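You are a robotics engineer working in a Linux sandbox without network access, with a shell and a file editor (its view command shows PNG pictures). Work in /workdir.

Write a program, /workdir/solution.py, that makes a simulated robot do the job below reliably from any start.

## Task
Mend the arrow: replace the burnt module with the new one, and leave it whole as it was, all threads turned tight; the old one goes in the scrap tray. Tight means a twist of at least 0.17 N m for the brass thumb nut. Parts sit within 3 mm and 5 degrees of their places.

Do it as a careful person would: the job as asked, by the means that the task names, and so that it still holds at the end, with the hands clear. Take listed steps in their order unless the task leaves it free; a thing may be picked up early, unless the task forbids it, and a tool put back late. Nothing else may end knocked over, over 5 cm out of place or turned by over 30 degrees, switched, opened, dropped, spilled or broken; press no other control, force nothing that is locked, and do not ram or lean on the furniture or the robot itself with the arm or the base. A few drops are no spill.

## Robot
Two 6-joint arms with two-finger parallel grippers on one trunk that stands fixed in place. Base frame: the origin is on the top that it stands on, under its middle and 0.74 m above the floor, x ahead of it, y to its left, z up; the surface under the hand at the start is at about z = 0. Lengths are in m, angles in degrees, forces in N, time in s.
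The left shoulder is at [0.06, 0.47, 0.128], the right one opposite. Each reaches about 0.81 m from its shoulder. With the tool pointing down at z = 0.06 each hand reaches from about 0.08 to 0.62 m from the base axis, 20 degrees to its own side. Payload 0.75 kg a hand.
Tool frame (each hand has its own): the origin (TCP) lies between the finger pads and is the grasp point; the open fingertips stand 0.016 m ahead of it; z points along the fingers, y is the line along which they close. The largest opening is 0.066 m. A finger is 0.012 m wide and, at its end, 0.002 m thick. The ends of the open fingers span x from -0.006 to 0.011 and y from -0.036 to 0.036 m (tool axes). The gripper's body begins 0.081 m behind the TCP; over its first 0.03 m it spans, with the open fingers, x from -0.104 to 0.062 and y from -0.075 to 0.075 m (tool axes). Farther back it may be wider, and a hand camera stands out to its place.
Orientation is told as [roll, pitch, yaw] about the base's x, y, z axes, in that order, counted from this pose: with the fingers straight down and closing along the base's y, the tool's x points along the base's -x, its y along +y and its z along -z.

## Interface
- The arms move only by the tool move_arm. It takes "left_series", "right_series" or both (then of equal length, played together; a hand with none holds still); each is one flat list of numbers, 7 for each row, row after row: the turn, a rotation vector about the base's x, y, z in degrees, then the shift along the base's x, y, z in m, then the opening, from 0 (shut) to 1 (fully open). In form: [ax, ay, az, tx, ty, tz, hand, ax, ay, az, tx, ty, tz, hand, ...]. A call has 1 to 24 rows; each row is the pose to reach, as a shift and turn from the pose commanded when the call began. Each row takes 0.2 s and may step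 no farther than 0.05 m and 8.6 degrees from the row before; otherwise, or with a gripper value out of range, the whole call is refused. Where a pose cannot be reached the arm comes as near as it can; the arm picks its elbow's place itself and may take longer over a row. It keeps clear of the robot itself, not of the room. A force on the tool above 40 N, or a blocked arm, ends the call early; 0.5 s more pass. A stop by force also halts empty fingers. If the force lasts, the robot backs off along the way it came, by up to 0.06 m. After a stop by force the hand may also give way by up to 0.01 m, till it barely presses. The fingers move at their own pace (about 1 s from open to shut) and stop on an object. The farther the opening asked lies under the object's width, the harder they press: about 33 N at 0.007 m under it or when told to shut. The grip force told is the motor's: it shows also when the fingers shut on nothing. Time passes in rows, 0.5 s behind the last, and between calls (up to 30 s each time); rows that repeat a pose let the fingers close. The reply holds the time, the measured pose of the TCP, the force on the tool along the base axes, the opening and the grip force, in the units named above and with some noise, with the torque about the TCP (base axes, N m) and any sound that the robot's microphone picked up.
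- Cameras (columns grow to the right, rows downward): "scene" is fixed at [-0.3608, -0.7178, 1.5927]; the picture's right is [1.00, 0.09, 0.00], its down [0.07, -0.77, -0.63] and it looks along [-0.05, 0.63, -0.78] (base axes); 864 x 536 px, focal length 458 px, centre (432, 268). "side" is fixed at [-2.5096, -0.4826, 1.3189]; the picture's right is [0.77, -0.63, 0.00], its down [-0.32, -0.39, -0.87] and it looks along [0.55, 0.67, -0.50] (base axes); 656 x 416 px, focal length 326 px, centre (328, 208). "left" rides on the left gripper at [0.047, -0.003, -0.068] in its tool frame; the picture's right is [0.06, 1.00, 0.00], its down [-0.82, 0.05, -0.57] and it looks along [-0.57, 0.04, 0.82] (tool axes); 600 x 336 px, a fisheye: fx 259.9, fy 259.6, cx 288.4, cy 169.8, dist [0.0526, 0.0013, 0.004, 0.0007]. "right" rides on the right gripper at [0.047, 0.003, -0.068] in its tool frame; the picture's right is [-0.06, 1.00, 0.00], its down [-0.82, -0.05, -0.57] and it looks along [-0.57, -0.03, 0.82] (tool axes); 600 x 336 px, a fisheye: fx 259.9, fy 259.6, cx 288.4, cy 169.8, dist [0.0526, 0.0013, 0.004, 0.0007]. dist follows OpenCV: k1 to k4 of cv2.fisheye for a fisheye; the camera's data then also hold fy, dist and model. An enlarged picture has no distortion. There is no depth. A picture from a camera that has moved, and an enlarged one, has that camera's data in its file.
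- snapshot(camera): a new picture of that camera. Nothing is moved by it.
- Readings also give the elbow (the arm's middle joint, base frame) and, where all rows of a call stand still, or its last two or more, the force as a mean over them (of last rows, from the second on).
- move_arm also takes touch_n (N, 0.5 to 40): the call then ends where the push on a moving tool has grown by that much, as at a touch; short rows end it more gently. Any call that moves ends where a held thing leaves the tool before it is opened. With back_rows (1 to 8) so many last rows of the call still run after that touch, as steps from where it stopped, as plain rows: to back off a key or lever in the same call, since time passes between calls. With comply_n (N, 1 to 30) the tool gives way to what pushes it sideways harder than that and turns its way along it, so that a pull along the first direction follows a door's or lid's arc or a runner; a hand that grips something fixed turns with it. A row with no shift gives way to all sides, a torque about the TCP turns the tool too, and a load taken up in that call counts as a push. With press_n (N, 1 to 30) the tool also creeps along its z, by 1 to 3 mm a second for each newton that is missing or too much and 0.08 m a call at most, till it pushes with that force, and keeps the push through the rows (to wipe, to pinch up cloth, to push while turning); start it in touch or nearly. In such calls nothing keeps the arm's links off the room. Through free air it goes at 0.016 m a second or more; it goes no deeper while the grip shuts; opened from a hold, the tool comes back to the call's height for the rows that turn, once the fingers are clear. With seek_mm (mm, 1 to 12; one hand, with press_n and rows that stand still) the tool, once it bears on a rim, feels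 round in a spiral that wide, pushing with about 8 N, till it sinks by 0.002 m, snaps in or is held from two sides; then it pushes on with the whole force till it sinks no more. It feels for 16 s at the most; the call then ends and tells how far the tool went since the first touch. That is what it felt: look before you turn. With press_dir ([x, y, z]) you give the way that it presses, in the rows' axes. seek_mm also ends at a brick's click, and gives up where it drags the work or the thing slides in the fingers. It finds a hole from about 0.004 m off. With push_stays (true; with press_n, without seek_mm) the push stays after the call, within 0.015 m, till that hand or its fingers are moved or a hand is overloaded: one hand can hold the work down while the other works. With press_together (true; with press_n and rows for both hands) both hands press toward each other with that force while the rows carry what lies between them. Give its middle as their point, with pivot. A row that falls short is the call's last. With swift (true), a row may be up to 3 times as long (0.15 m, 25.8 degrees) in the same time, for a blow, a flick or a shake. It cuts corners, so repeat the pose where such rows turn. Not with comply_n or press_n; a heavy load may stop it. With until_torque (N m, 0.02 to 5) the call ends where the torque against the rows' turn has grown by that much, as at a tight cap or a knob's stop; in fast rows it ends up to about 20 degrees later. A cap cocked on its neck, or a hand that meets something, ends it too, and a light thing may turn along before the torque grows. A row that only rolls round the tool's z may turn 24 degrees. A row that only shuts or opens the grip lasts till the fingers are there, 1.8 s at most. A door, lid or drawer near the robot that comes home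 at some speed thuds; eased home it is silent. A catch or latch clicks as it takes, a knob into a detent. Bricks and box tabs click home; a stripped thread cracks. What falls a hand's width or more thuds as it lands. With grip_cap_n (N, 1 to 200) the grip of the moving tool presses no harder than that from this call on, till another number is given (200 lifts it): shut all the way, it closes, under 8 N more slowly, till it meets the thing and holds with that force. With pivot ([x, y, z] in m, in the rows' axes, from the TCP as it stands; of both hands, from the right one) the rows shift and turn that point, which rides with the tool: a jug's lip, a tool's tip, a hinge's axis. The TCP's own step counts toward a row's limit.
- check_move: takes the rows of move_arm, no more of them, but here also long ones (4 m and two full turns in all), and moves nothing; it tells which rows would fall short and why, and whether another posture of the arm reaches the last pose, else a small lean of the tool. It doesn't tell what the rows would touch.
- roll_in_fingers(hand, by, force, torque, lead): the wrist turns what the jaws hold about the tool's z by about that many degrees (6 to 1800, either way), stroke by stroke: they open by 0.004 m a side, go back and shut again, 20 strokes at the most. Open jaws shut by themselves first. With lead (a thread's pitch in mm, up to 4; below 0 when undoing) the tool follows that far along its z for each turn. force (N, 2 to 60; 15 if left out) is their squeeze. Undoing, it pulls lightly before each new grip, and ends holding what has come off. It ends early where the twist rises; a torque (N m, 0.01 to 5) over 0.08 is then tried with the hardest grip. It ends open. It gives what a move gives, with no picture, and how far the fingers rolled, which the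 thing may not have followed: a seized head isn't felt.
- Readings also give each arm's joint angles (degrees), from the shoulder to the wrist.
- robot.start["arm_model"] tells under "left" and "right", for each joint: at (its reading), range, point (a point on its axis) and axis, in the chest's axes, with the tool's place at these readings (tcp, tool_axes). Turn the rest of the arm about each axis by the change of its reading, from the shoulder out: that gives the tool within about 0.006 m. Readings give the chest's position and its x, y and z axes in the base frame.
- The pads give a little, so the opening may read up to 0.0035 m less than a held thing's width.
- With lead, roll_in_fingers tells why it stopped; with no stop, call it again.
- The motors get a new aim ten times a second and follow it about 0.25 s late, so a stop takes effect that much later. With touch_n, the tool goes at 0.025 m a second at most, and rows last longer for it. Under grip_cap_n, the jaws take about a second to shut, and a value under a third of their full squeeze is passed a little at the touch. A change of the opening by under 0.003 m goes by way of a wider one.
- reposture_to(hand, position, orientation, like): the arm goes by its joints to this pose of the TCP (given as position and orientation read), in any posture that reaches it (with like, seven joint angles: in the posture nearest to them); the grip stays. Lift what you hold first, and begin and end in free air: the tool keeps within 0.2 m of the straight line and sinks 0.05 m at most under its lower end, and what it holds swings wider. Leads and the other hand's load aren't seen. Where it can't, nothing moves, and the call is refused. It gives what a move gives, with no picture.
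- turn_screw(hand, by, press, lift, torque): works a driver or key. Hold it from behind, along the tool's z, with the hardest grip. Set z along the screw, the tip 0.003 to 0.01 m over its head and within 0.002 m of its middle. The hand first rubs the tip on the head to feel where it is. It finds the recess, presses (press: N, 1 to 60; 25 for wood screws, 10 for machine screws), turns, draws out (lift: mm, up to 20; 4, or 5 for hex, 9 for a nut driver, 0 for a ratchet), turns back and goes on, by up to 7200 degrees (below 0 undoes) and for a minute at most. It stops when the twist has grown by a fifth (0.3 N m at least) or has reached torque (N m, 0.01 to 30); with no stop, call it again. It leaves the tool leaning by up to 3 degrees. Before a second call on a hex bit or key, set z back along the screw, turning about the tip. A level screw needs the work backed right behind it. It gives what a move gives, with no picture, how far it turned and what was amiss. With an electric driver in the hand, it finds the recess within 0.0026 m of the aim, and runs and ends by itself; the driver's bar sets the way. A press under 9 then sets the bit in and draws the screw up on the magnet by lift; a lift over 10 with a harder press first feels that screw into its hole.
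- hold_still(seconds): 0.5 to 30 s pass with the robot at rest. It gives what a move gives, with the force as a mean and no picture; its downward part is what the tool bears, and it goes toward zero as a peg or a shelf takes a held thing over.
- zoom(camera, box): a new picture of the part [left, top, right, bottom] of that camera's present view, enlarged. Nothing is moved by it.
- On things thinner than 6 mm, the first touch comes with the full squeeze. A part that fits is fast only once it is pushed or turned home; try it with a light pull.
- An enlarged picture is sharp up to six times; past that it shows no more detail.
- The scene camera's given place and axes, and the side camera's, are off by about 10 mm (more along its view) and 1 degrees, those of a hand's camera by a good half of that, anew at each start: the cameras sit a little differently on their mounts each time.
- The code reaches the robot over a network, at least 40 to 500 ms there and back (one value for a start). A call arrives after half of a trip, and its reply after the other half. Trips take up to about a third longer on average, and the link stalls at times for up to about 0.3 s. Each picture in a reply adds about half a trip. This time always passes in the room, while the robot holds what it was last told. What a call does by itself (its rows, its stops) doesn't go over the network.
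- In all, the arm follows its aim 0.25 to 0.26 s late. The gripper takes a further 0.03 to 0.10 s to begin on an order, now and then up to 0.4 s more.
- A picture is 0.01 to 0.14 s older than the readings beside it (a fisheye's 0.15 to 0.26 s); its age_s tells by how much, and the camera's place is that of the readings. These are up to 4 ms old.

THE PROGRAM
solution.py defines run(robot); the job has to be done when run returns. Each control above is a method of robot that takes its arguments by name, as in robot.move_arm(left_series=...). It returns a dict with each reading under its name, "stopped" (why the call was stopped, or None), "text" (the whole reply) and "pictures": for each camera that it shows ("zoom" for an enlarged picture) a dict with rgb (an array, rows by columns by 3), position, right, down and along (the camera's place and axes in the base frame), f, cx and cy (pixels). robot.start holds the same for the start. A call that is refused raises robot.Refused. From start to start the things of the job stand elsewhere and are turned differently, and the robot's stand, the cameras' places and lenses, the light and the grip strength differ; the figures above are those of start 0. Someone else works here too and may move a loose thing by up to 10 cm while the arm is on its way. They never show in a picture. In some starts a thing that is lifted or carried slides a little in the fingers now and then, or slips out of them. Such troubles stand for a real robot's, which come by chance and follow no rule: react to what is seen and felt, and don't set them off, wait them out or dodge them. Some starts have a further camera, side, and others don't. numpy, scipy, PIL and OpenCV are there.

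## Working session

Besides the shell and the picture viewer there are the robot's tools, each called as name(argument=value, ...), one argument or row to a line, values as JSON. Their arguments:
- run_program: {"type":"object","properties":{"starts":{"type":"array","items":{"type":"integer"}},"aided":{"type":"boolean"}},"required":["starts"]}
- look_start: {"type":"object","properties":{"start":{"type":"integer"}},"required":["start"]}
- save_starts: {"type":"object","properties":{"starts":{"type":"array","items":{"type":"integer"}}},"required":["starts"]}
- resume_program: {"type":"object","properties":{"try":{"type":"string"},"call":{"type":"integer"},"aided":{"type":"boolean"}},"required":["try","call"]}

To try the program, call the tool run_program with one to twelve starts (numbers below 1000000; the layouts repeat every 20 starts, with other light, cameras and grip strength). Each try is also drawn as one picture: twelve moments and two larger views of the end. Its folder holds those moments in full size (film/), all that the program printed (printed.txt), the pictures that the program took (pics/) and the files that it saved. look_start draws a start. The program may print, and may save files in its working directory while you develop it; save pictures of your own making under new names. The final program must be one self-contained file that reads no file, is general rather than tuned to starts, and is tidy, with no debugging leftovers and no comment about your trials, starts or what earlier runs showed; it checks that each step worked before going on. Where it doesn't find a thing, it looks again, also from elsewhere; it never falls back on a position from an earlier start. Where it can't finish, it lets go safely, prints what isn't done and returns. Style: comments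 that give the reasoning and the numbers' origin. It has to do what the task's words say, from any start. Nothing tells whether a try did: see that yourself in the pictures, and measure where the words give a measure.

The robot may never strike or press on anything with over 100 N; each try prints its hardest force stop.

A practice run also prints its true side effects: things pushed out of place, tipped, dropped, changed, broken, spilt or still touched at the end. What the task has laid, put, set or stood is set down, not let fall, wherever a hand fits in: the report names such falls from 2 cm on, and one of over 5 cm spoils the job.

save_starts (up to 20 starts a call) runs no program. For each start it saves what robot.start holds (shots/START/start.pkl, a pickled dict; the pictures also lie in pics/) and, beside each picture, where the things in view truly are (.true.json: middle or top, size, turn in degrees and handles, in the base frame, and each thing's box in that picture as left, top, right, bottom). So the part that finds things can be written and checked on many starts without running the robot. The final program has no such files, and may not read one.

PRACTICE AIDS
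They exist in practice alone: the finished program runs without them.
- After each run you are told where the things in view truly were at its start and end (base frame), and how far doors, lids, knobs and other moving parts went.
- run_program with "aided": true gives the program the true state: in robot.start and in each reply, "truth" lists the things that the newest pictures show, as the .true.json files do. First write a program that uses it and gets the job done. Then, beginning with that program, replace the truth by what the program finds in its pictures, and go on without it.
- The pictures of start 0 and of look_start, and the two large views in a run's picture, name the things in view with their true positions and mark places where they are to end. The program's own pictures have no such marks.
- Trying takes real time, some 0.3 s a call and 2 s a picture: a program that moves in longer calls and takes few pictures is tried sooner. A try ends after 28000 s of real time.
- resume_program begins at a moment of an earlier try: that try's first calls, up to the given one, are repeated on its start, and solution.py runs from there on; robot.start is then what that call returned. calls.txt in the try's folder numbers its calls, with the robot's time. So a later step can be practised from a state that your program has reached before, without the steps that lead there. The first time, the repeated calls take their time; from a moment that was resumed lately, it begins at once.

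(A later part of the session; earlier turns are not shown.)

```bash
cd /workdir/dev; cat a_base.py b_vision.py
```

```text
"""Mend the arrow sign: thumb nut off, hood off, burnt module into the scrap tray, new module in, hood on, nut tight.

The arms read their pose some millimetres and degrees wrong, and a part has about a millimetre of play on its seat. So
the program first measures the cameras' mounts and the joints' zero errors, and from then on steers by the hand cameras:
it fits edge models of the things to the pictures, and lines a part up with its seat within one picture. It looks again
just before each grasp, and checks each grasp and each placing by the fingers' opening, by sound, by twist or in a
picture. After a slip, or if a thing has been moved, it searches for the thing and takes that step again.

Lengths are in metres and angles in radians, unless a comment says otherwise.
"""
from contextlib import suppress
from functools import lru_cache
from itertools import islice, product

import cv2
import numpy as np
from scipy.ndimage import map_coordinates
from scipy.optimize import least_squares
from scipy.spatial.transform import Rotation

MM = 0.001
DEG = np.pi / 180


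class Trouble(Exception):
    """A step has not worked; the text says what was seen or felt."""


class Moved(Trouble):
    """A thing is no longer where it was seen."""


class Unreached(Trouble):
    """A hand has no way to a pose."""


# ---------------------------------------------------------------- poses (4 x 4 matrices)

def frame(turn=np.eye(3), place=(0, 0, 0)):
    pose = np.eye(4)
    pose[:3, :3], pose[:3, 3] = turn, place
    return pose


def shift(x=0.0, y=0.0, z=0.0):
    return frame(place=(x, y, z))


def spin(x=0.0, y=0.0, z=0.0):
    return frame(Rotation.from_rotvec([x, y, z]).as_matrix())


def flat(x, y, yaw, z=0.0):
    return shift(x, y, z) @ spin(z=yaw)


def nudge(six):
    return shift(*six[:3]) @ spin(*six[3:])


def inverse(pose):
    return frame(pose[:3, :3].T, -pose[:3, :3].T @ pose[:3, 3])


def apply(pose, points):
    return np.asarray(points, float) @ pose[:3, :3].T + pose[:3, 3]


def gap(to, origin):
    """Shift and rotation vector that lead from one pose to another, in their common axes."""
    turn = Rotation.from_matrix(to[:3, :3] @ origin[:3, :3].T).as_rotvec()
    return np.r_[to[:3, 3] - origin[:3, 3], turn]


def amounts(*six):
    """Three lengths in mm and three angles in degrees, as m and radians."""
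    return np.array(six) * np.repeat([MM, DEG], 3)


def apart(a, b):
    """One measure for the distance between two poses: a turn counts as its arc 0.1 m out."""
    return norm(gap(a, b) * np.repeat([1, 0.1], 3))


def yaw_of(pose):
    return np.arctan2(pose[1, 0], pose[0, 0])


def wrap(angle):
    return (angle + np.pi) % (2 * np.pi) - np.pi


def norm(vector):
    return float(np.linalg.norm(vector))


def orthonormal(columns):
    u, _, v = np.linalg.svd(np.array(columns, float).T)
    return u @ v


DOWN = spin(y=np.pi)        # the tool with its fingers straight down, closing along y


def leaning(point, heading, lean, yaw):
    """The tool's pose at a point: fingers down, turned by yaw, then leant towards a heading."""
    return shift(*point) @ spin(z=heading) @ spin(y=lean) @ spin(z=yaw - heading) @ DOWN


def read_pose(reply, side):
    turn = Rotation.from_euler('xyz', reply[side + '_orientation'], degrees=True).as_matrix()
    return frame(turn @ DOWN[:3, :3], reply[side + '_position'])


# ---------------------------------------------------------------- pictures

LIGHT, YELLOW, BLUE, RED, SOOT = range(5)       # the channels in which edges are sought


def ramp(values, low, high):
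    """0 at `low`, 1 at `high`. All limits on colours are shares of the bench's brightness, and lie
    between the values that a thing and its surroundings have in the pictures."""
    return np.clip((values - low) / (high - low), 0, 1).astype(np.float32)


class View:
    """One picture with its lens. `pose` (camera in the world) and `masked` (pixels covered
    by the fingers) are filled in by the arm that took it."""

    def __init__(self, data, white=None):
        self.focal = np.array([data['f'], data.get('fy', data['f'])])
        self.middle = np.array([data['cx'], data['cy']]) - 0.5
        self.dist = data.get('dist')
        self.pose = frame(orthonormal([data['right'], data['down'], data['along']]), data['position'])
        rgb = data['rgb'].astype(np.float32)
        self.size = np.array(rgb.shape[1::-1])
        self.masked, self.doubt = np.zeros(rgb.shape[:2], bool), np.zeros(6)
        if white is None:
            # The pale bench fills most of the brighter part of a wide view, so it serves as the
            # white reference against exposure and colour cast.
            grey = rgb.mean(2)
            low, high = np.percentile(grey, [72, 92])
            white = np.maximum(np.median(rgb[(grey >= low) & (grey <= high)], axis=0), 20)
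        self.white, self.rgb = white, rgb / np.float32(white)
        r, g, b = self.rgb.transpose(2, 0, 1)
        light = (r + g + b) / 3
        # Soot is darker than the bench, and neither bluish like the board nor red like the tray.
        bluish = cv2.GaussianBlur(b - r, (0, 0), 0.7) / (light + 0.05)
        soot = ramp(light, 0.75, 0.45) * ramp(bluish, 0.14, 0) * ramp(r - g, 0.2, 0.1)
        self.channels = np.stack([light, (r + g) / 2 - b, b - r, r - g, soot])

    def project(self, points):
        """Pixels of points that are given in the camera's frame."""
        xy, z = points[..., :2], points[..., 2]
        if self.dist is None:
            scale = 1 / np.maximum(z, 1e-4)
        else:
            r = np.linalg.norm(xy, axis=-1) + 1e-12
            t = np.arctan2(r, z)
            scale = t * np.polyval([*self.dist[::-1], 1], t * t) / r
        return xy * scale[..., None] * self.focal + self.middle

    def pixels(self, points):
        return self.project(apply(inverse(self.pose), points))

    def shows(self, pixels):
        inside = ((pixels > 3) & (pixels < self.size - 4)).all(-1)
        if self.dist is not None:       # a fisheye's picture is black beyond about 67 degrees
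            inside &= np.linalg.norm((pixels - self.middle) / self.focal, axis=-1) < 1.17
        i = np.clip(np.round(pixels), 0, self.size - 1).astype(int)
        return inside & ~self.masked[i[..., 1], i[..., 0]]

    def sample(self, channel, pixels):
        where = [np.broadcast_to(channel, pixels.shape[:-1]), pixels[..., 1], pixels[..., 0]]
        return map_coordinates(self.channels, where, order=1, mode='nearest')


# An edge model is a table with one row for each point on an edge: its place (3), the edge's
# direction (3), a direction across it (3), and its look (3). The look is a channel, whether that
# rises (+1) or falls (-1) across the edge or may do either (0), and the least step that counts.

def edge(a, b, across, look, step=2 * MM):
    a, b = np.array(a, float), np.array(b, float)
    count = max(2, int(norm(b - a) / step) + 1)
    rest = np.r_[(b - a) / norm(b - a), across, look]
    return np.hstack([np.linspace(a, b, count), np.tile(rest, (count, 1))])


def circle(radius, count):
    t = np.arange(count) * 2 * np.pi / count
    return radius * np.c_[np.cos(t), np.sin(t), 0 * t]


def ring(centre, radius, look, count):
    out = circle(1, count)
    return np.hstack([np.array(centre) + radius * out, np.cross([0, 0, 1], out), out, np.tile(look, (count, 1))])


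def bar_outline(eye, a, b, section, look, step=2 * MM):
    """The two outline edges, seen from `eye`, of a convex section that runs from a to b."""
    a, b, section = np.array(a, float), np.array(b, float), np.array(section, float)
    along = (b - a) / norm(b - a)
    rays = a + section - eye
    rays -= np.outer(rays @ along, along)
    ahead = rays.mean(0)
    bearing = np.arctan2(rays @ np.cross(along, ahead), rays @ ahead)
    return np.vstack([edge(a + section[i], b + section[i], way * np.cross(along, rays[i]) / norm(rays[i]), look, step)
                      for i, way in ((bearing.argmax(), 1), (bearing.argmin(), -1))])


def outline(eye, corners, look, count=70):
    """The outline of a convex body with these corners, seen from `eye`."""
    rays = corners - eye
    ahead = np.clip(0, rays.min(0), rays.max(0)) + 1e-6 * rays.mean(0)
    right = np.cross(ahead, [0.6, 0.7, 0.1])
    plane = np.c_[rays @ right * norm(ahead), rays @ np.cross(ahead, right)] / (rays @ ahead)[:, None]
    hull = cv2.convexHull(np.float32(plane / abs(plane).max() * 1000), returnPoints=False)[:, 0]
    loop = rays[np.r_[hull, hull[0]]]
    far = np.linalg.norm(loop, axis=1)
    reached = np.r_[0, np.cumsum(np.linalg.norm(np.diff(loop / far[:, None], axis=0), axis=1))]
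    i, part = np.divmod(np.interp((np.arange(count) + 0.5) / count * reached[-1], reached, np.arange(len(loop))), 1)
    i = i.astype(int)
    sides = loop[i + 1] - loop[i]
    along = sides / np.linalg.norm(sides, axis=1, keepdims=True)
    points = loop[i] + sides * part[:, None]
    return np.hstack([eye + points, along, np.cross(along, points) / far[i, None], np.tile(look, (count, 1))])


def rounded(width, length, radius, z, count=5):
    """The corners of a level oblong with rounded corners."""
    quarter = np.linspace(0, np.pi / 2, count)
    arc = [width / 2 - radius, length / 2 - radius, z] + radius * np.c_[np.cos(quarter), np.sin(quarter), 0 * quarter]
    return np.vstack([arc * [x, y, 1] for x in (1, -1) for y in (1, -1)])


def behind_box(eye, points, pose, size, margin=0.0):
    """Which points a box (standing on the origin of `pose`) hides from the eye; not those on its near faces."""
    back = inverse(pose @ shift(z=size[2] / 2))
    eye, half = apply(back, eye), np.array(size) / 2 + margin
    rays = apply(back, points) - eye
    rays[abs(rays) < 1e-9] = 1e-9
    a, b = (-half - eye) / rays, (half - eye) / rays
    enter, leave = np.minimum(a, b).max(1), np.maximum(a, b).min(1)
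    return (enter < leave) & (leave > 0) & ((1 - enter) * np.linalg.norm(rays, axis=1) > 4 * MM)


def edge_normals(view, pose, rows):
    """Where the rows fall in the picture, with unit vectors along and across each edge."""
    points = apply(pose, rows[:, :3])
    pixels = view.project(points)
    along, across = (view.project(points + 1e-4 * rows[:, i:i + 3] @ pose[:3, :3].T) - pixels for i in (3, 6))
    along /= np.linalg.norm(along, axis=1, keepdims=True) + 1e-12
    normal = along[:, ::-1] * [-1, 1]
    normal *= np.where((normal * across).sum(1) < 0, -1, 1)[:, None]
    return pixels, along, normal


def seek_edges(view, pose, rows, reach):
    """For each row, the likeliest step in the picture within about `reach` pixels of it."""
    pixels, along, normal = edge_normals(view, pose, rows)
    steps = np.arange(-int(1.5 * reach) - 3, int(1.5 * reach) + 4.0)
    spots = (pixels[:, None, None] + normal[:, None, None] * steps[:, None, None]
             + along[:, None, None] * np.array([-1.5, 0, 1.5])[:, None])
    profile = view.sample(rows[:, 9, None, None], spots).mean(2)
    slope = profile[:, 2:] - profile[:, :-2]
    sign = np.where(rows[:, 10:11] == 0, np.sign(slope[:, 1:-1]), rows[:, 10:11])
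    left, top, right = slope[:, :-2] * sign, slope[:, 1:-1] * sign, slope[:, 2:] * sign
    strength = np.clip((left + right) / rows[:, 11:] - 0.5, 0, 1) * (top >= right) * (top > left)
    score = strength * np.sqrt(np.maximum(top, 0)) * np.exp(-0.5 * (steps[2:-2] / reach) ** 2)
    best = np.arange(len(rows)), score.argmax(1)
    left, top, right = left[best], top[best], right[best]
    offset = steps[best[1] + 2] + np.clip(0.5 * (left - right) / np.minimum(left - 2 * top + right, -1e-9), -0.5, 0.5)
    return pixels + normal * offset[:, None], normal, strength[best]


class Fit:
    """A model's pose in the world, as found in pictures. `share` is the part of its visible
    edge points that lie on an edge, and `count` their number."""

    def __init__(self, pose, share, count, covariance):
        self.pose, self.share, self.count, self.covariance = pose, share, count, covariance


def visible_rows(view, model, pose, hidden_by):
    rows = model(apply(inverse(pose), view.pose[:3, 3]))
    points = apply(pose, rows[:, :3])
    keep = view.shows(view.pixels(points))
    for box in hidden_by:
        keep &= ~behind_box(view.pose[:3, 3], points, *box, margin=1.0 * MM)
    return rows[keep]


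def search(view, model, guess, doubt, hidden_by, seed):
    """Draw poses round a guess, keep those whose edges have most contrast, and draw anew round
    them, ever more finely. This takes a fit past the wrong edges that lie near the right ones."""
    draw, mean, to_camera = np.random.default_rng(seed), np.zeros(6), inverse(view.pose)
    spread, weight = doubt, np.linalg.inv(doubt)
    for _ in range(9):
        rows = visible_rows(view, model, guess @ nudge(mean), hidden_by)
        rows = rows[::len(rows) // 110 + 1]
        if len(rows) < 5:
            break
        x = mean + draw.standard_normal((700, 6)) @ np.linalg.cholesky(spread).T
        moved = np.einsum('kij,nj->kni', Rotation.from_rotvec(x[:, 3:]).as_matrix(), rows[:, :3]) + x[:, None, :3]
        pixels = view.project(apply(to_camera @ guess, moved))
        normal = edge_normals(view, to_camera @ guess @ nudge(mean), rows)[2]
        width = max(0.5 * np.median((pixels * normal).sum(2).std(0)), 0.006 * view.focal[0])
        blurred = np.array([cv2.blur(c, (2 * int(width * 0.7) + 1,) * 2) for c in view.channels])
        outer, inner = (np.clip(np.round(pixels + way * width * normal), 0, view.size - 1).astype(int)
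                        for way in (1, -1))
        channel = rows[:, 9].astype(int)
        step = blurred[channel, outer[..., 1], outer[..., 0]] - blurred[channel, inner[..., 1], inner[..., 0]]
        step = np.where(rows[:, 10] == 0, abs(step) / 2, step * rows[:, 10])
        score = (np.clip(step / rows[:, 11], -1, 2) * view.shows(pixels)).mean(1) - 0.004 * ((x @ weight) * x).sum(1)
        best = x[np.argsort(-score)[:35]]
        mean, spread = best.mean(0), np.cov(best.T) + 0.15 * spread
        if width <= 0.006 * view.focal[0]:
            break
    return mean


def fit_edges(shots, guess, doubt, x, hidden_by):
    """Move a model from the pose `guess` nudged by x until its edges lie on those of the pictures."""
    prior = np.linalg.inv(doubt)
    for angle in (0.025, 0.015, 0.009, 0.006, 0.006):     # how far off edges are sought, in radians
        pose, found = guess @ nudge(x), []
        for view, model in shots:
            rows, to_camera = visible_rows(view, model, pose, hidden_by), inverse(view.pose)
            if len(rows):
                found.append((view, to_camera, rows, *seek_edges(view, to_camera @ pose, rows, angle * view.focal[0])))
        if not found:
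            return Fit(guess, 0.0, 0, doubt)

        def misses(six):        # in radians, so that enlarged pictures count alike
            moved = guess @ nudge(six)
            return np.concatenate([((view.project(apply(to_camera @ moved, rows[:, :3])) - spot) * normal).sum(1)
                                   / view.focal[0] for view, to_camera, rows, spot, normal, _ in found])

        strength = np.concatenate([f[-1] for f in found])
        miss = misses(x)
        slopes = np.stack([misses(x + 1e-6 * unit) - miss for unit in np.eye(6)], 1) / 1e-6
        for k in range(5):
            scale = max(0.002, angle / (1.5 + k))
            # Neighbouring points err together, so five of them count as one.
            weight = strength / (1 + (miss / scale) ** 2) ** 2 / scale ** 2 / 5
            information = slopes.T @ (slopes * weight[:, None]) + prior
            change = -np.linalg.solve(information, slopes.T @ (weight * miss) + prior @ x)
            x, miss = x + change, miss + slopes @ change
    good = (abs(miss) < 0.004) & (strength > 0.2)       # that is one pixel of a hand camera
    return Fit(guess @ nudge(x), good.mean(), int(good.sum()), np.linalg.inv(information))


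def locate(shots, guess, axes, freedom, hidden_by=(), tries=3):
    """The best fit of a model near a guess.

    shots: pairs of a view and a model (a function of the eye's place in the model's frame), all
    taken from one place; freedom: how far the thing may be from the guess, along and about the
    axes of the pose `axes`; hidden_by: (pose, size) of boxes that may stand in the way."""
    view, model = shots[0]
    doubt = 1e-10 * np.eye(6)
    for pivot, sigmas in ((axes, freedom), (view.pose, view.doubt)):
        pivot = inverse(guess) @ pivot
        turn = pivot[:3, :3]
        lever = np.block([[turn, np.cross(pivot[:3, 3], turn.T).T], [np.zeros((3, 3)), turn]]) * sigmas
        doubt += lever @ lever.T
    fits = [fit_edges(shots, guess, doubt, np.zeros(6), hidden_by)]
    for seed in range(tries):
        if seed and max(fit.share for fit in fits) > 0.9:
            break
        fits.append(fit_edges(shots, guess, doubt, search(view, model, guess, doubt, hidden_by, seed), hidden_by))
    return max(fits, key=lambda fit: fit.share * fit.count)


def grid(*axes):
    return np.stack(np.meshgrid(*axes, indexing='ij'), -1).reshape(-1, len(axes))


# The outline of one finger in the tool's frame, y counted outward from its pad. It was
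# triangulated from pictures at several openings: the outer edge on the camera's side, the tip,
# and the pad's edge on the far side.
FINGER_BACK = np.array([(8.4, 1.55, 16), (14.29, 15.16, -14)]) * MM
FINGER_TIP = np.array([(8.4, -0.05, 16), (-1.4, -0.1, 16)]) * MM
FINGER_FAR = np.array([(-1.4, -0.14, 16), (-16.14, 4.02, -24)]) * MM
FINGER_ZOOM = [135, 30, 465, 336]        # the part of a hand's picture that shows those edges
# A generous polygon round all that a finger covers in its hand's picture.
FINGER_COVER = np.array([(-2.5, -1, 16), (9.5, -1, 17), (9.5, 2, 17), (17, 17, -17), (25, 17, -30), (25, 120, -30),
                         (0, 120, -90), (-40, 7, -90)]) * MM


def on_finger(points, way, opening):
    return (points + [0, opening / 2, 0]) * [1, way, 1]


def finger_model(opening):
    rows = []
    for way in (1, -1):
        for ends, part, out, step in ((FINGER_BACK, (0.05, 0.9), (1, 0, 0), 1.2),
                                      (FINGER_TIP, (0.2, 0.8), (0, -way, 0), 0.5),
                                      (FINGER_FAR, (0.05, 1.0), (0, -way, 0), 1.5)):
            a, b = on_finger(ends, way, opening)
            rows.append(edge(a + (b - a) * part[0], a + (b - a) * part[1], out, (LIGHT, 1, 0.1), step * MM))
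    return lambda eye: np.vstack(rows)


def find_mount(pictures, told):
    """The camera's true pose in the tool's frame, from (view, opening) pairs that show the bare
    fingers. The told mount is off by some 5 mm and half a degree."""
    shots = []
    for view, opening in pictures:
        view.pose, view.doubt, view.masked = told, np.zeros(6), np.zeros_like(view.masked)
        shots.append((view, finger_model(opening)))
    fit = locate(shots, np.eye(4), told, amounts(7, 7, 7, 0.7, 0.7, 0.7), tries=5)
    return inverse(fit.pose) @ told, fit


def mask_fingers(view, mount, opening):
    mask = np.zeros(view.masked.shape, np.uint8)
    for way in (1, -1):
        corners = on_finger(FINGER_COVER, way, opening)
        border = np.vstack([np.linspace(a, b, 12) for a, b in zip(corners, np.roll(corners, -1, 0))])
        pixels = np.clip(view.project(apply(inverse(mount), border)), -5000, 5000)
        cv2.fillPoly(mask, [pixels.round().astype(np.int32)], 1)
    view.masked = mask > 0
```

```bash
cd /workdir/dev; cat c_things.py; cat devwrap.py
```

```text
# ---------------------------------------------------------------- the things

CELL = 2 * MM                               # of the maps of the bench
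MAP_X = np.arange(-0.06, 0.62, CELL)        # all of the bench that the hands can work on
MAP_Y = np.arange(-0.50, 0.50, CELL)
MAP = grid(MAP_X, MAP_Y).reshape(len(MAP_X), len(MAP_Y), 2)


def from_above(view, height):
    """The picture's channels on a level plane, as maps over MAP_X and MAP_Y, and where it shows it."""
    pixels = view.pixels(grid(MAP_X, MAP_Y, [height])).reshape(len(MAP_X), len(MAP_Y), 2)
    return [cv2.remap(c, pixels.astype(np.float32), None, cv2.INTER_LINEAR) for c in view.channels], view.shows(pixels)


def oblong(width, length, x=0.0, y=0.0):
    return np.array([(-1, -1), (1, -1), (1, 1), (-1, 1)]) * [width / 2, length / 2] + [x, y]


def patch(size):
    """The pattern of a plain patch with other colours round it, as weighted polygons."""
    return [(oblong(*size[:2] + 30 * MM), -0.25), (oblong(*size[:2] + 6 * MM), 0), (oblong(*size[:2]), 1)]


def matches(layers, yaws, count):
    """The best places and turns for a pattern. layers: pairs of a map and the polygons sought in it."""
    half = int(max(np.linalg.norm(corners, axis=1).max() for _, shapes in layers for corners, _ in shapes) / CELL) + 1
    best = np.full(layers[0][0].shape, -np.inf, np.float32)
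    turn = np.zeros_like(best)
    for yaw in yaws:
        score = 0
        for values, shapes in layers:
            tile = np.zeros((2 * half + 1,) * 2, np.float32)
            for corners, weight in shapes:
                cells = apply(spin(z=yaw), np.pad(corners, ((0, 0), (0, 1))))[:, 1::-1] / CELL + half
                cv2.fillPoly(tile, [np.round(cells * 16).astype(np.int32)], float(weight), shift=4)
            score = score + cv2.filter2D(values, -1, tile / np.maximum(tile, 0).sum(), borderType=cv2.BORDER_CONSTANT)
        turn[score > best] = yaw
        best = np.maximum(best, score)
    found = []
    while len(found) < count and best.max() / len(layers) > 0.15:
        i, j = np.unravel_index(best.argmax(), best.shape)
        found.append(flat(MAP_X[i], MAP_Y[j], turn[i, j]))
        cv2.circle(best, (int(j), int(i)), half * 2 // 3, -np.inf, -1)
    return found


def turned_over(size):
    return shift(z=size[2]) @ spin(y=np.pi)


class Thing:
    """A part of the job. Its frame has its origin in the middle of its underside. `pose` is where it
    was last seen, and `seat` its place on the board while it sits there. All sizes were measured
    by fitting these models to pictures from several sides."""

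    rests = [np.eye(4)]                 # the ways in which it can lie
    yaws = np.arange(0, 180, 10) * DEG  # the turns in which its pattern is sought
    least = 28                          # so many points of its outline have to be seen
    round, squeeze = False, 200         # if it may be gripped from any side; the grip's limit in N

    def __init__(self, seat=None):
        self.seat, self.pose = seat, None

    @property
    def middle(self):
        return apply(self.pose, [0, 0, self.size[2] / 2])

    @property
    def upright(self):
        return self.pose[2, 2] > 0.75

    @property
    def top(self):
        """The way out of the face that is uppermost, in its own frame."""
        up = abs(self.pose[2, :3]).argmax()
        return np.eye(3)[up] * np.sign(self.pose[2, up])

    def under(self, point):
        return self.pose is not None and (abs(apply(inverse(self.pose), point)[:2]) < self.size[:2] / 2).all()

    def boxes(self):
        return [(self.pose, self.size)]

    def grasps(self, leans):
        """Tool poses in its frame, each with the width that it grips and a cost (a length)."""
        up, across = abs(self.top).argmax(), [i for i in range(3) if not self.top[i]]
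        # The fingertips end 9 mm under its top, and well under the middle of what is round. They sink by
        # up to 3 mm as they grip, and even then have to stay over the socket's frame, which is 5 mm high.
        depth = 5 * MM if self.round else min(self.size[up] - 9 * MM, 12 * MM)
        x = np.eye(3)[across[0]]
        base = frame(np.c_[x, np.cross(self.top, x), self.top], [0, 0, self.size[2] / 2] - self.top * self.size / 2)
        for lean, turn in product(leans, range(0, 360, 45 if self.round and up == 2 else 90)):
            width = self.size[across[turn % 180 == 0]]
            hand = spin(z=turn * DEG) @ spin(y=lean * DEG) @ DOWN
            pad, *corners = apply(hand, np.array([(0, 0, 9), (-3, 0, 16), (9, 0, 16)]) * MM)
            if width < 56 * MM:
                hand = base @ shift(-pad[0], -pad[1], depth - min(corner[2] for corner in corners)) @ hand
                yield hand, width, abs(lean) * 0.25 * MM + 0.2 * (width - min(self.size[across]))

    def guesses(self, view, where, rest):
        """Its poses, lying that way, where its colours and shape show in the picture, within the map `where`."""
        size = abs(rest[:3, :3] @ self.size)
        maps, seen = from_above(view, 0.7 * max(size[2], 0.024))
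        layers = [(tint * (seen & where), shapes) for tint, shapes in self.pattern(maps, size)]
        lying = shift(z=size[2] / 2) @ rest @ shift(z=-self.size[2] / 2)
        return [place @ lying for place in matches(layers, self.yaws, 2)]

    def shows_top(self, view, pose, cosine):
        """If, at that pose, its top would face the camera at least so squarely."""
        eye = apply(inverse(pose), view.pose[:3, 3]) - [0, 0, self.size[2]]
        return eye[2] > cosine * norm(eye)

    def faced(self, view):
        """Set the pose the right way round where the outline leaves that open. Tells if it could."""
        return True


class Board(Thing):
    """Its x runs from the arrow to the hood; the parts sit on it with the same axes."""

    name, size, yaws = 'sign', np.array([240, 132, 12]) * MM, np.arange(0, 360, 8) * DEG
    least = 55
    SOCKET, HOOD, NUT = shift(75 * MM, 15 * MM, 12 * MM), shift(75 * MM, 0, 12 * MM), shift(75 * MM, -25 * MM, 40 * MM)
    # The arrow's strokes: 8.4 mm wide and 16 mm high, with a half-round top.
    STROKES = np.array([[(-68, 18.1), (12, 18.1)], [(-68, -18.1), (12, -18.1)],
                        [(-112.6, 0), (-64.1, 47)], [(-112.6, 0), (-64.1, -47)]]) * MM

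    def __init__(self, hood):
        super().__init__()
        self.hood = hood

    def boxes(self):
        """The plate, the socket's frame, the stud and the strokes."""
        boxes = [(np.eye(4), self.size), (self.SOCKET, np.array([31, 53, 5]) * MM),
                 (shift(*self.NUT[:2, 3]), np.array([6, 6, 47]) * MM)]
        boxes += [(flat(*(a + b) / 2, np.arctan2(*(b - a)[::-1])), np.array([norm(b - a) + 6 * MM, 9 * MM, 28 * MM]))
                  for a, b in self.STROKES]
        return [(self.pose @ pose, size) for pose, size in boxes]

    def model(self, eye):
        """The outlines of the arrow's strokes, of the socket's frame and of the plate."""
        up, socket, bars = np.array([0, 0, 1.0]), self.SOCKET[:3, 3], []
        for a, b in np.pad(self.STROKES, ((0, 0), (0, 0), (0, 1))):
            along = (b - a) / norm(b - a)
            section = [(np.cross(up, along) * 4.2 * np.cos(t) + up * z) * MM
                       for t in np.linspace(0, np.pi, 9) for z in (12, 24.1 + 4.2 * np.sin(t))]
            bars.append(bar_outline(eye, a + along * 12 * MM, b - along * 5 * MM, section, (YELLOW, -1, 0.15), 3 * MM))
        for out in np.array([(1, 0, 0), (-1, 0, 0), (0, 1, 0), (0, -1, 0)]):
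            inner, half = abs(out) @ [12.4, 23.4, 0], np.cross(up, out) * (abs(out) @ [21, 10, 0]) * MM
            section = [(out * (inner + x) + up * z) * MM for x, z in ((0, 0), (3.1, 0), (3.1, 5), (2, 5), (0, 3.5))]
            bars.append(bar_outline(eye, socket - half, socket + half, section, (LIGHT, -1, 0.15), 3 * MM))
        bars = np.vstack(bars)
        plate = np.vstack([rounded(*self.size[:2], 12 * MM, z) for z in (0, self.size[2])])
        rows = [outline(eye, plate, (LIGHT, 1, 0.13), 200), bars[bars[:, 2] > 14 * MM]]      # the feet lie in shadow
        if self.hood.seat is not None and norm(eye - self.NUT[:3, 3]) < 0.15:
            # From near by, the plate may show two parallel sides and no more; the hood fixes the rest.
            rows.append(self.hood.model(eye - self.HOOD[:3, 3]) + np.pad(self.HOOD[:3, 3], (0, 9)))
        return np.vstack(rows)

    def pattern(self, maps, size):
        strokes = [(np.array([a + side, b + side, b - side, a - side]), 1) for a, b in self.STROKES
                   for side in [(b - a)[::-1] * [-1, 1] / norm(b - a) * 6 * MM]]
        plate = oblong(*size[:2])
        return [(cv2.GaussianBlur(ramp(maps[YELLOW], 0.12, 0.3), (0, 0), 1.5), [(plate, -0.15)] + strokes),
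                (ramp(maps[LIGHT], 0.9, 0.6) - 0.5, [(plate * 1.25, -1), (plate, 1)])]

    def socket_covered(self, view):
        """If something hides one of the two brass contacts on the socket's floor."""
        spots = apply(self.pose @ self.SOCKET, grid([0], [-14 * MM, 14 * MM], [0])[:, None] + circle(2 * MM, 8))
        return view.sample(YELLOW, view.pixels(spots)).max(1).min() < 0.12


class Tray(Thing):
    name, size, least, FLOOR = 'scrap tray', np.array([110, 90, 24]) * MM, 55, 4 * MM

    def boxes(self):
        """Its floor and its four walls."""
        boxes = [(self.pose, np.r_[self.size[:2], self.FLOOR])]
        for i, way in product((0, 1), (1, -1)):
            wall = np.where(np.arange(3) == i, 8 * MM, self.size)
            boxes.append((self.pose @ shift(*(self.size - wall) / 2 * way), wall))
        return boxes

    def model(self, eye):
        corners = [rounded(*self.size[:2] - narrower * MM, 10 * MM, z * MM)
                   for narrower, z in ((5, 0), (0, 21.5), (0, 24))]
        return outline(eye, np.vstack(corners), (RED, -1, 0.1), 120)

    def pattern(self, maps, size):
        return [(ramp(maps[RED], 0.1, 0.2), patch(size))]


class Hood(Thing):
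    name, size, yaws = 'hood', np.array([48, 92, 28]) * MM, np.arange(0, 360, 10) * DEG
    least, squeeze = 60, 20         # it is hollow, so it is gripped lightly

    def model(self, eye):
        """Its top: the rim, the hole for the stud and the six slits. The top is bluer than the bench
        and lighter than the board, so the rim is sought in both channels."""
        top = self.size[2]
        rim = rounded(*self.size[:2], 0.1 * MM, top, 2)
        rows = [outline(eye, rim, look, 50) for look in ((LIGHT, 0, 0.08), (BLUE, -1, 0.04))]
        rows.append(ring([0, -25 * MM, top], 4.2 * MM, (LIGHT, 1, 0.15), 16))
        for slit, way in product(range(6), (1, -1)):
            y = (3.35 + 6 * slit + way) * MM
            rows.append(edge([-12 * MM, y, top], [12 * MM, y, top], (0, way, 0), (LIGHT, 1, 0.15), 8 * MM))
        return np.vstack(rows)

    def pattern(self, maps, size):
        slits = cv2.morphologyEx(maps[LIGHT], cv2.MORPH_BLACKHAT, np.ones((3, 3)))
        slitted = [(oblong(*size[:2] - 8 * MM), -0.5), (oblong(28 * MM, 32 * MM, 0, 18 * MM), 1)]
        return [(ramp(maps[BLUE], 0.02, 0.08) * ramp(maps[LIGHT], 0.45, 0.65), patch(size)),
                (ramp(slits, 0.05, 0.15), slitted)]


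class Nut(Thing):
    name, size, rests = 'thumb nut', np.array([24.6, 24.6, 14]) * MM, [np.eye(4), spin(y=np.pi / 2)]
    round, PITCH, THREAD = True, 1 * MM, 6.2 * MM       # it comes off the stud after rising that far

    def model(self, eye):
        """Its outline and the rim of its near face. The far end mirrors what it lies on, so it counts less."""
        corners = [circle(r * MM, 32) + [0, 0, z * MM] for r, z in ((11.4, 0), (12.2, 0.8), (12.2, 13.2), (11.4, 14))]
        near = self.size[2] * (eye[2] > self.size[2] / 2)
        rows = outline(eye, np.vstack(corners), (YELLOW, -1, 0.1), 60)
        rows = rows[(abs(rows[:, 2] - near) < 10 * MM) | (np.arange(len(rows)) % 3 == 0)]
        return np.vstack([rows, ring([0, 0, near], 11.55 * MM, (LIGHT, 0, 0.04), 36)])

    def pattern(self, maps, size):
        return [(ramp(maps[YELLOW], 0.1, 0.2) * ramp(maps[RED], 0.0, 0.05), patch(size))]

    def faced(self, view):
        """It is a cap nut: only its underside has a hole, which is a third as light as the brass
        round it. Where no face shows, or glare hides the hole, the pose stays as it is."""
        over, spots = turned_over(self.size), grid(*[np.linspace(-2, 2, 9) * MM] * 2, [self.size[2]])
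        for pose in (self.pose, self.pose @ over):
            inner, outer = (view.pixels(apply(pose, spots[:, None] + circle(radius * MM, 12))) for radius in (1.8, 5))
            if self.shows_top(view, pose, 0.6) and view.shows(outer).all():
                hole, brass = view.sample(LIGHT, inner), view.sample(LIGHT, outer)
                if np.percentile(hole / np.maximum(brass, 0.05), 80, axis=1).min() < 0.5:
                    self.pose = pose @ over
                elif np.percentile(brass, 10) < 0.8:
                    self.pose = pose
        return True


class Module(Thing):
    size, rests = np.array([24, 46, 19]) * MM, [np.eye(4), spin(y=np.pi / 2), spin(x=np.pi / 2)]

    @property
    def corners(self):
        width, length, height = self.size
        return np.vstack([rounded(width - 2 * inset, length - 2 * inset, 1.4 * MM - inset, z, 3)
                          for inset, rise in np.array([(1.4, 0), (0.4, 0.4), (0, 1.4)]) * MM
                          for z in (rise, height - rise)])


class BurntModule(Module):
    name = 'burnt module'
    least = 42          # a shadow beside the hood has half of its outline
    # It has no colour of its own, so the look of its outline depends on what is behind it.
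    ON_BENCH, ON_DARK, IN_TRAY = (LIGHT, 1, 0.06), (SOOT, -1, 0.15), (RED, 1, 0.06)
    look = ON_DARK

    def model(self, eye):
        return outline(eye, self.corners, self.look)

    def pattern(self, maps, size):
        return [(maps[SOOT], patch(size))]


class NewModule(Module):
    name = 'new module'
    # "12 V" over "2 A", as strokes on its top (mm). The print reads upright from the module's -y end.
    PRINT = [[(-9.2, 7.7), (-7.3, 8.7), (-7.3, 2.9), (-9.3, 2.9), (-5.3, 2.9)], [(3.3, 8.8), (6.2, 2.7), (9, 8.8)],
             [(-4, 7.5), (-2.2, 8.6), (-0.5, 7.2), (-4, 2.9), (0, 2.9)], [(1, -7.5), (3.6, -1.3), (6.2, -7.5)],
             [(-6.6, -2.6), (-4.8, -1.5), (-3.1, -2.9), (-6.6, -7.2), (-2.6, -7.2)], [(2, -5.4), (5.2, -5.4)]]

    def model(self, eye):
        """Its outline. A side seen at a grazing angle is dull, so there the rim of the near face stands in."""
        corners, middle = self.corners, [0, 0, self.size[2] / 2]
        axis = (abs(eye - middle) - self.size / 2).argmax()
        near = corners[(eye - middle)[axis] * (corners - middle)[:, axis] > 0]
        rim, whole = (outline(eye, points, (BLUE, -1, 0.06)) for points in (near, corners))
        a, b = ((rows[:, :3] - eye) / np.linalg.norm(rows[:, :3] - eye, axis=1, keepdims=True) for rows in (rim, whole))
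        close = a @ b.T > np.cos(0.03)
        return np.vstack([rim[close.any(1)], whole[~close.any(0)]])

    def pattern(self, maps, size):
        return [(ramp(maps[BLUE], 0.15, 0.3), patch(size))]

    def faced(self, view):
        """The print on its top tells which way round it is."""
        scale, reach = 3 / MM, np.array([11.5, 11.5]) * MM
        ink = np.zeros((np.round(2 * reach * scale) + 1).astype(int), np.float32)
        for stroke in self.PRINT:
            cells = np.round((np.array(stroke)[:, ::-1] * MM + reach) * scale).astype(np.int32)
            cv2.polylines(ink, [cells], False, 1.0, 3)
        ink = cv2.GaussianBlur(ink, (0, 0), 1.2)[3:-3, 3:-3]
        points = grid(*[np.linspace(-r, r, n + 6) for r, n in zip(reach, ink.shape)], [self.size[2]])
        over = turned_over(self.size)
        for pose in (self.pose, self.pose @ over):
            pixels = view.pixels(apply(pose, points))
            if not self.shows_top(view, pose, 0.4) or view.shows(pixels).mean() < 0.8:
                continue
            blue = view.sample(BLUE, pixels).reshape(np.add(ink.shape, 6))
            pale = cv2.morphologyEx(blue, cv2.MORPH_BLACKHAT, np.ones((13, 13)))
            scores = [cv2.matchTemplate(pale, ink[::way, ::way].copy(), cv2.TM_CCOEFF_NORMED).max() for way in (1, -1)]
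            if max(scores) > 0.45 and abs(scores[0] - scores[1]) > 0.12:
                self.pose = pose @ spin(z=np.pi * np.argmax(scores))
                return True
            if np.percentile(blue, 5) > 0.15 and np.percentile(pale, 95) < 0.04:        # plain blue, and no glare
                self.pose = pose @ over
                return True
        return abs(self.pose[2, 2]) < 0.5       # on its side, it is tipped over and looked at again anyway


# ======== dev only
import pickle as _pk, time as _tm, traceback as _tb, sys as _sys
np.set_printoptions(suppress=True,linewidth=220,precision=2)
U=np.array([1000]*3+[57.3]*3)
RESUME=None; UNTIL=99; VERBOSE=1; REPLAY=None; CHAOS=None
#CFG
class Logged:
    def __init__(s,robot):
        s._r=robot; s.start=robot.start; s.Refused=robot.Refused; s.log=[('start',{},s._pack(robot.start))]; s.views=[]; s.old=[]
        if REPLAY:
            import re
            first=int(re.search(r'\[(\d+)\] CHECKPOINT %d'%RESUME[1],open(f'/workdir/runs/{RESUME[0]}/trace.txt').read()).group(1))
            L=_pk.load(open(f'/workdir/runs/{RESUME[0]}/log.pkl','rb')); s.log=L[:first+1]; s.old=L[first+1:REPLAY+1]
    def _pack(s,r):
        o={k:v for k,v in r.items() if k!='pictures'}
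        o['pictures']={c:{k:(cv2.imencode('.png',v)[1] if k=='rgb' else v) for k,v in p.items()} for c,p in r.get('pictures',{}).items() if c not in('scene','side')}
        return o
    def __getattr__(s,n):
        f=getattr(s._r,n)
        def g(**kw):
            if s.old:
                on,ok,r=s.old.pop(0); assert on==n,(on,n)
                assert all(np.allclose(ok[k],kw[k],atol=2e-4) for k in ok if 'series' in k),'replay differs'
                r=dict(r,pictures={c:{k:(cv2.imdecode(v,1) if k=='rgb' else v) for k,v in p.items()} for c,p in r['pictures'].items()})
            else: r=f(**kw)
            s.log.append((n,kw,s._pack(r)))
            if r.get('stopped'): P('  STOP',r['stopped'])
            if r.get('heard'): P('  HEARD',r['heard'])
            return r
        return g
_R=None
import builtins as _bi
_F=None
def P(*a): _bi.print(f'[{len(_R.log)-1}]',*a,file=_F,flush=True)
def print(*a): P(*a); _bi.print(*a)
def ps(T): return 'None' if T is None else f'({T[0,3]*1000:.1f},{T[1,3]*1000:.1f},{T[2,3]*1000:.1f},y{yaw_of(T)/DEG:.1f},t{np.degrees(np.arccos(np.clip(abs(T[2,2]),0,1))):.1f})'
def _wrap(cls,name,show):
    f=getattr(cls,name)
    def g(self,*a,**k):
        t=_tm.process_time(); r=f(self,*a,**k); m=show(self,r,*a,**k); t=_tm.process_time()-t
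        if m: P(m,f'<{t:.0f}s>' if t>3 else '')
        return r
    setattr(cls,name,g)
def _fit(s,r,view,thing,guess,pivot,freedom):
    _R.views.append(dict(call=view.call,side=view.arm.side,pose=view.pose,mount=view.arm.mount,opening=view.opening,white=view.white,thing=thing.name,hooded=s.hood.seat is not None,attrs={k:v for k,v in thing.__dict__.items() if k in('look',)},guess=guess,fit=r.pose,share=r.share,count=r.count,doubt=view.doubt,pivot=pivot,freedom=freedom,hiders=[(p.pose,p.size) for p in s.parts if p is not thing and p.pose is not None]))
    if r.share>.4 or VERBOSE>1: return f'  fit#{len(_R.views)-1} {thing.name} {r.share:.2f}/{r.count} {ps(r.pose)} d={gap(r.pose,guess)*U} s={np.sqrt(np.linalg.eigvalsh(r.covariance[:3,:3]).max())*1000:.1f}'
def _look(s,r,*a,**k): r.call=len(_R.log)-1; r.opening=s.opening
_wrap(Arm,'look',_look); _wrap(Bench,'fit',_fit)
_wrap(Bench,'travel',lambda s,r,arm,goal,*a,**k:f'travel {arm.side} {ps(goal@DOWN)} miss {gap(arm.pose,goal)*U} q {(arm.q/DEG).round()} sag {(arm.command-arm.q-arm.lead)/DEG}')
_wrap(Arm,'settle',lambda s,r,goal,*a,**k:f'  settle {gap(s.pose@TIPS,goal@TIPS)*U}')
_wrap(Arm,'set_down',lambda s,r,d:f'  set_down {d*1000:.1f} -> {ps(s.pose@DOWN)} F {s.force} load {ps(s.load.pose) if s.load else None}')
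_wrap(Arm,'press',lambda s,r,f,*a,**k:f'  press {s.side} {f} -> {ps(s.pose@DOWN)} F {s.force} other {s.other.force}')
_wrap(Arm,'roll',lambda s,r,f,*a,**k:f'  roll {f/DEG:.0f} -> {ps(s.pose@DOWN)} J6 {s.q[5]/DEG:.1f} lead {s.lead[5]/DEG:.2f} F {s.force} T {s.torque} op {s.opening}' if s.load else None)
_wrap(Bench,'recover',lambda s,r:f'RECOVER {truth()}')
_wrap(Bench,'calibrate',lambda s,r,S:f'calib {s.left.offset/DEG} {s.right.offset/DEG} board {ps(s.board.pose)}')
_wrap(Bench,'mount_camera',lambda s,r,arm:f'mount {arm.mount[:3,3]*1000}')
_wrap(Bench,'find',lambda s,r,t,*a,**k:f'FOUND {t.name} {ps(t.pose)} back {np.interp(t.pose[1,3],MAP_Y,s.back):.3f}')
_wrap(Bench,'see_load',lambda s,r,v:f'  held {r} {gap(inverse(DOWN)@v.arm.held,np.eye(4))[:3]*1000} tilt {np.degrees(np.arccos(abs(v.arm.held[2,2]))):.1f}')
_wrap(Job,'grip',lambda s,r,arm,t,*a,**k:f'GRIP {t.name} {arm.side} {arm.opening} {ps(arm.pose@DOWN)}')
_wrap(Job,'plan',lambda s,r,t,pl,*a,**k:f'plan {t.name} {len(pl)} places -> '+(f'{r[0].side} {ps(r[1]@DOWN)}' if r else 'None'))
_wrap(Job,'plan_pull',lambda s,r,m:f'plan_pull {ps(r[0]@DOWN)} {r[0][:3,2]} hold {ps(r[1]@TIPS@DOWN)} {r[1][:3,2]}')
_wrap(Job,'off_seat',lambda s,r,v,t,*a:f'  off_seat {t.name} {None if r is None else r*U}')
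_wrap(Job,'regrip_nut',lambda s,r,*a:f'  nut height {r*1000:.2f} board {ps(s.board.pose)}')
_wrap(Job,'over_seat',lambda s,r,arm,seat:f'  over_seat {None if r is None else r*U}')
_wrap(Job,'screw_down',lambda s,r,*a:f'TWIST {r:.2f}')
_wrap(Job,'stroke',lambda s,r:f'stroke {np.array(r)/DEG}')
_call=Arm.call; _budget={}; _STEP=None; _rng=None
def _chaos(self,control,**a):
    global _rng
    key=self.side+'_series'
    if CHAOS and control=='move_arm' and self.load and self.load.seat is None and key in a and not self.other.pressing:
        _rng=_rng or np.random.default_rng(int(_R.start['pictures']['left']['rgb'].sum())+CHAOS.get('seed',0))
        tag=(_STEP,self.load.name); rows=np.array(a[key]).reshape(-1,7); far=np.linalg.norm(rows[-1,3:6])
        if far>.012 and rows[-1,6]==0 and _budget.setdefault(tag,CHAOS['n'])>0 and _rng.random()<CHAOS['p']*(1 if far>.05 else .5):
            _budget[tag]-=1
            k=_rng.integers(min(len(rows),19)); rows=np.vstack([rows,rows[-1:].repeat(5,0)])[:k+4]; rows[k:,6]=min(1,(self.opening+.010)/.066)
            _call(self,'move_arm',**{key:rows.ravel().tolist()}); P('CHAOS drop',self.load.name,ps(self.load.pose))
            r=dict(_call(self,'move_arm',**{key:[0,0,0,0,0,0,float(rows[-1,6])]*2})); self.opening=0; r['stopped']='the held thing left the tool'; self.grip=float(rows[-1,6]); return r
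    return _call(self,control,**a)
Arm.call=_chaos
_THINGS=('board','tray','new','nut','hood','burnt')
def _state(j):
    name=lambda t: next((n for n in _THINGS if getattr(j,n) is t),None)
    return dict(job={k:v for k,v in j.__dict__.items() if k not in _THINGS+('robot','left','right','arms','parts','sounds')},things={n:{k:v for k,v in getattr(j,n).__dict__.items() if k!='hood'} for n in _THINGS},
        arms=[({k:v for k,v in a.__dict__.items() if k not in('robot','other','load','sounds')},name(a.load)) for a in j.arms])
def _restore(robot,st):
    j=_Job.__new__(_Job); j.__dict__.update(st['job']); j.robot=robot; j.sounds=[]; j.back=j.back+np.zeros(len(MAP_Y))
    for n,c in zip(_THINGS,(Board,Tray,NewModule,Nut,Hood,BurntModule)): t=c.__new__(c); t.__dict__.update(st['things'][n]); setattr(j,n,t)
    j.board.hood=j.hood
    j.parts=[j.nut,j.hood,j.burnt,j.new]; arms=[]
    for d,l in st['arms']:
        a=Arm.__new__(Arm); a.__dict__.update(d); a.robot=robot; a.sounds=j.sounds; a.load=getattr(j,l) if l else None; arms.append(a)
    j.left,j.right=j.arms=tuple(arms); j.left.other,j.right.other=j.right,j.left
    return j
def truth():
    for n,k,r in _R.log[::-1]:
        if r.get('truth'): return [(t['name'][:9],t['centre'],t['yaw'],t['tilt']) for t in r['truth'] if 'centre' in t and 'neon' not in t['name'] and 'leaf' not in t['name']]
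_Job=Job
def _mk(robot):
    return _restore(robot,_pk.load(open(f'/workdir/runs/{RESUME[0]}/step{RESUME[1]}.pkl','rb'))) if RESUME else _Job(robot)
def _step(i,f):
    def g(job):
        if RESUME and i<=RESUME[1] or i>UNTIL: return
        global _STEP; _STEP=i; P('=====',f.__name__)
        try: f(job)
        except Exception: _tb.print_exc(file=_F); raise
        _pk.dump(_state(job),open(f'step{i}.pkl','wb')); P('CHECKPOINT',i,f.__name__,truth() or '')
    return g
_run=run
def run(robot):
    global _R,STEPS,Job,_F
    _F=open('trace.txt','w')
    _R=Logged(robot); S=STEPS; STEPS=[(_step(i,f),w) for i,(f,w) in enumerate(S)]; Job=_mk
    try: _run(_R)
    finally: Job=_Job; STEPS=S; _pk.dump(_R.log,open('log.pkl','wb')); _pk.dump(_R.views,open('fits.pkl','wb'))
```

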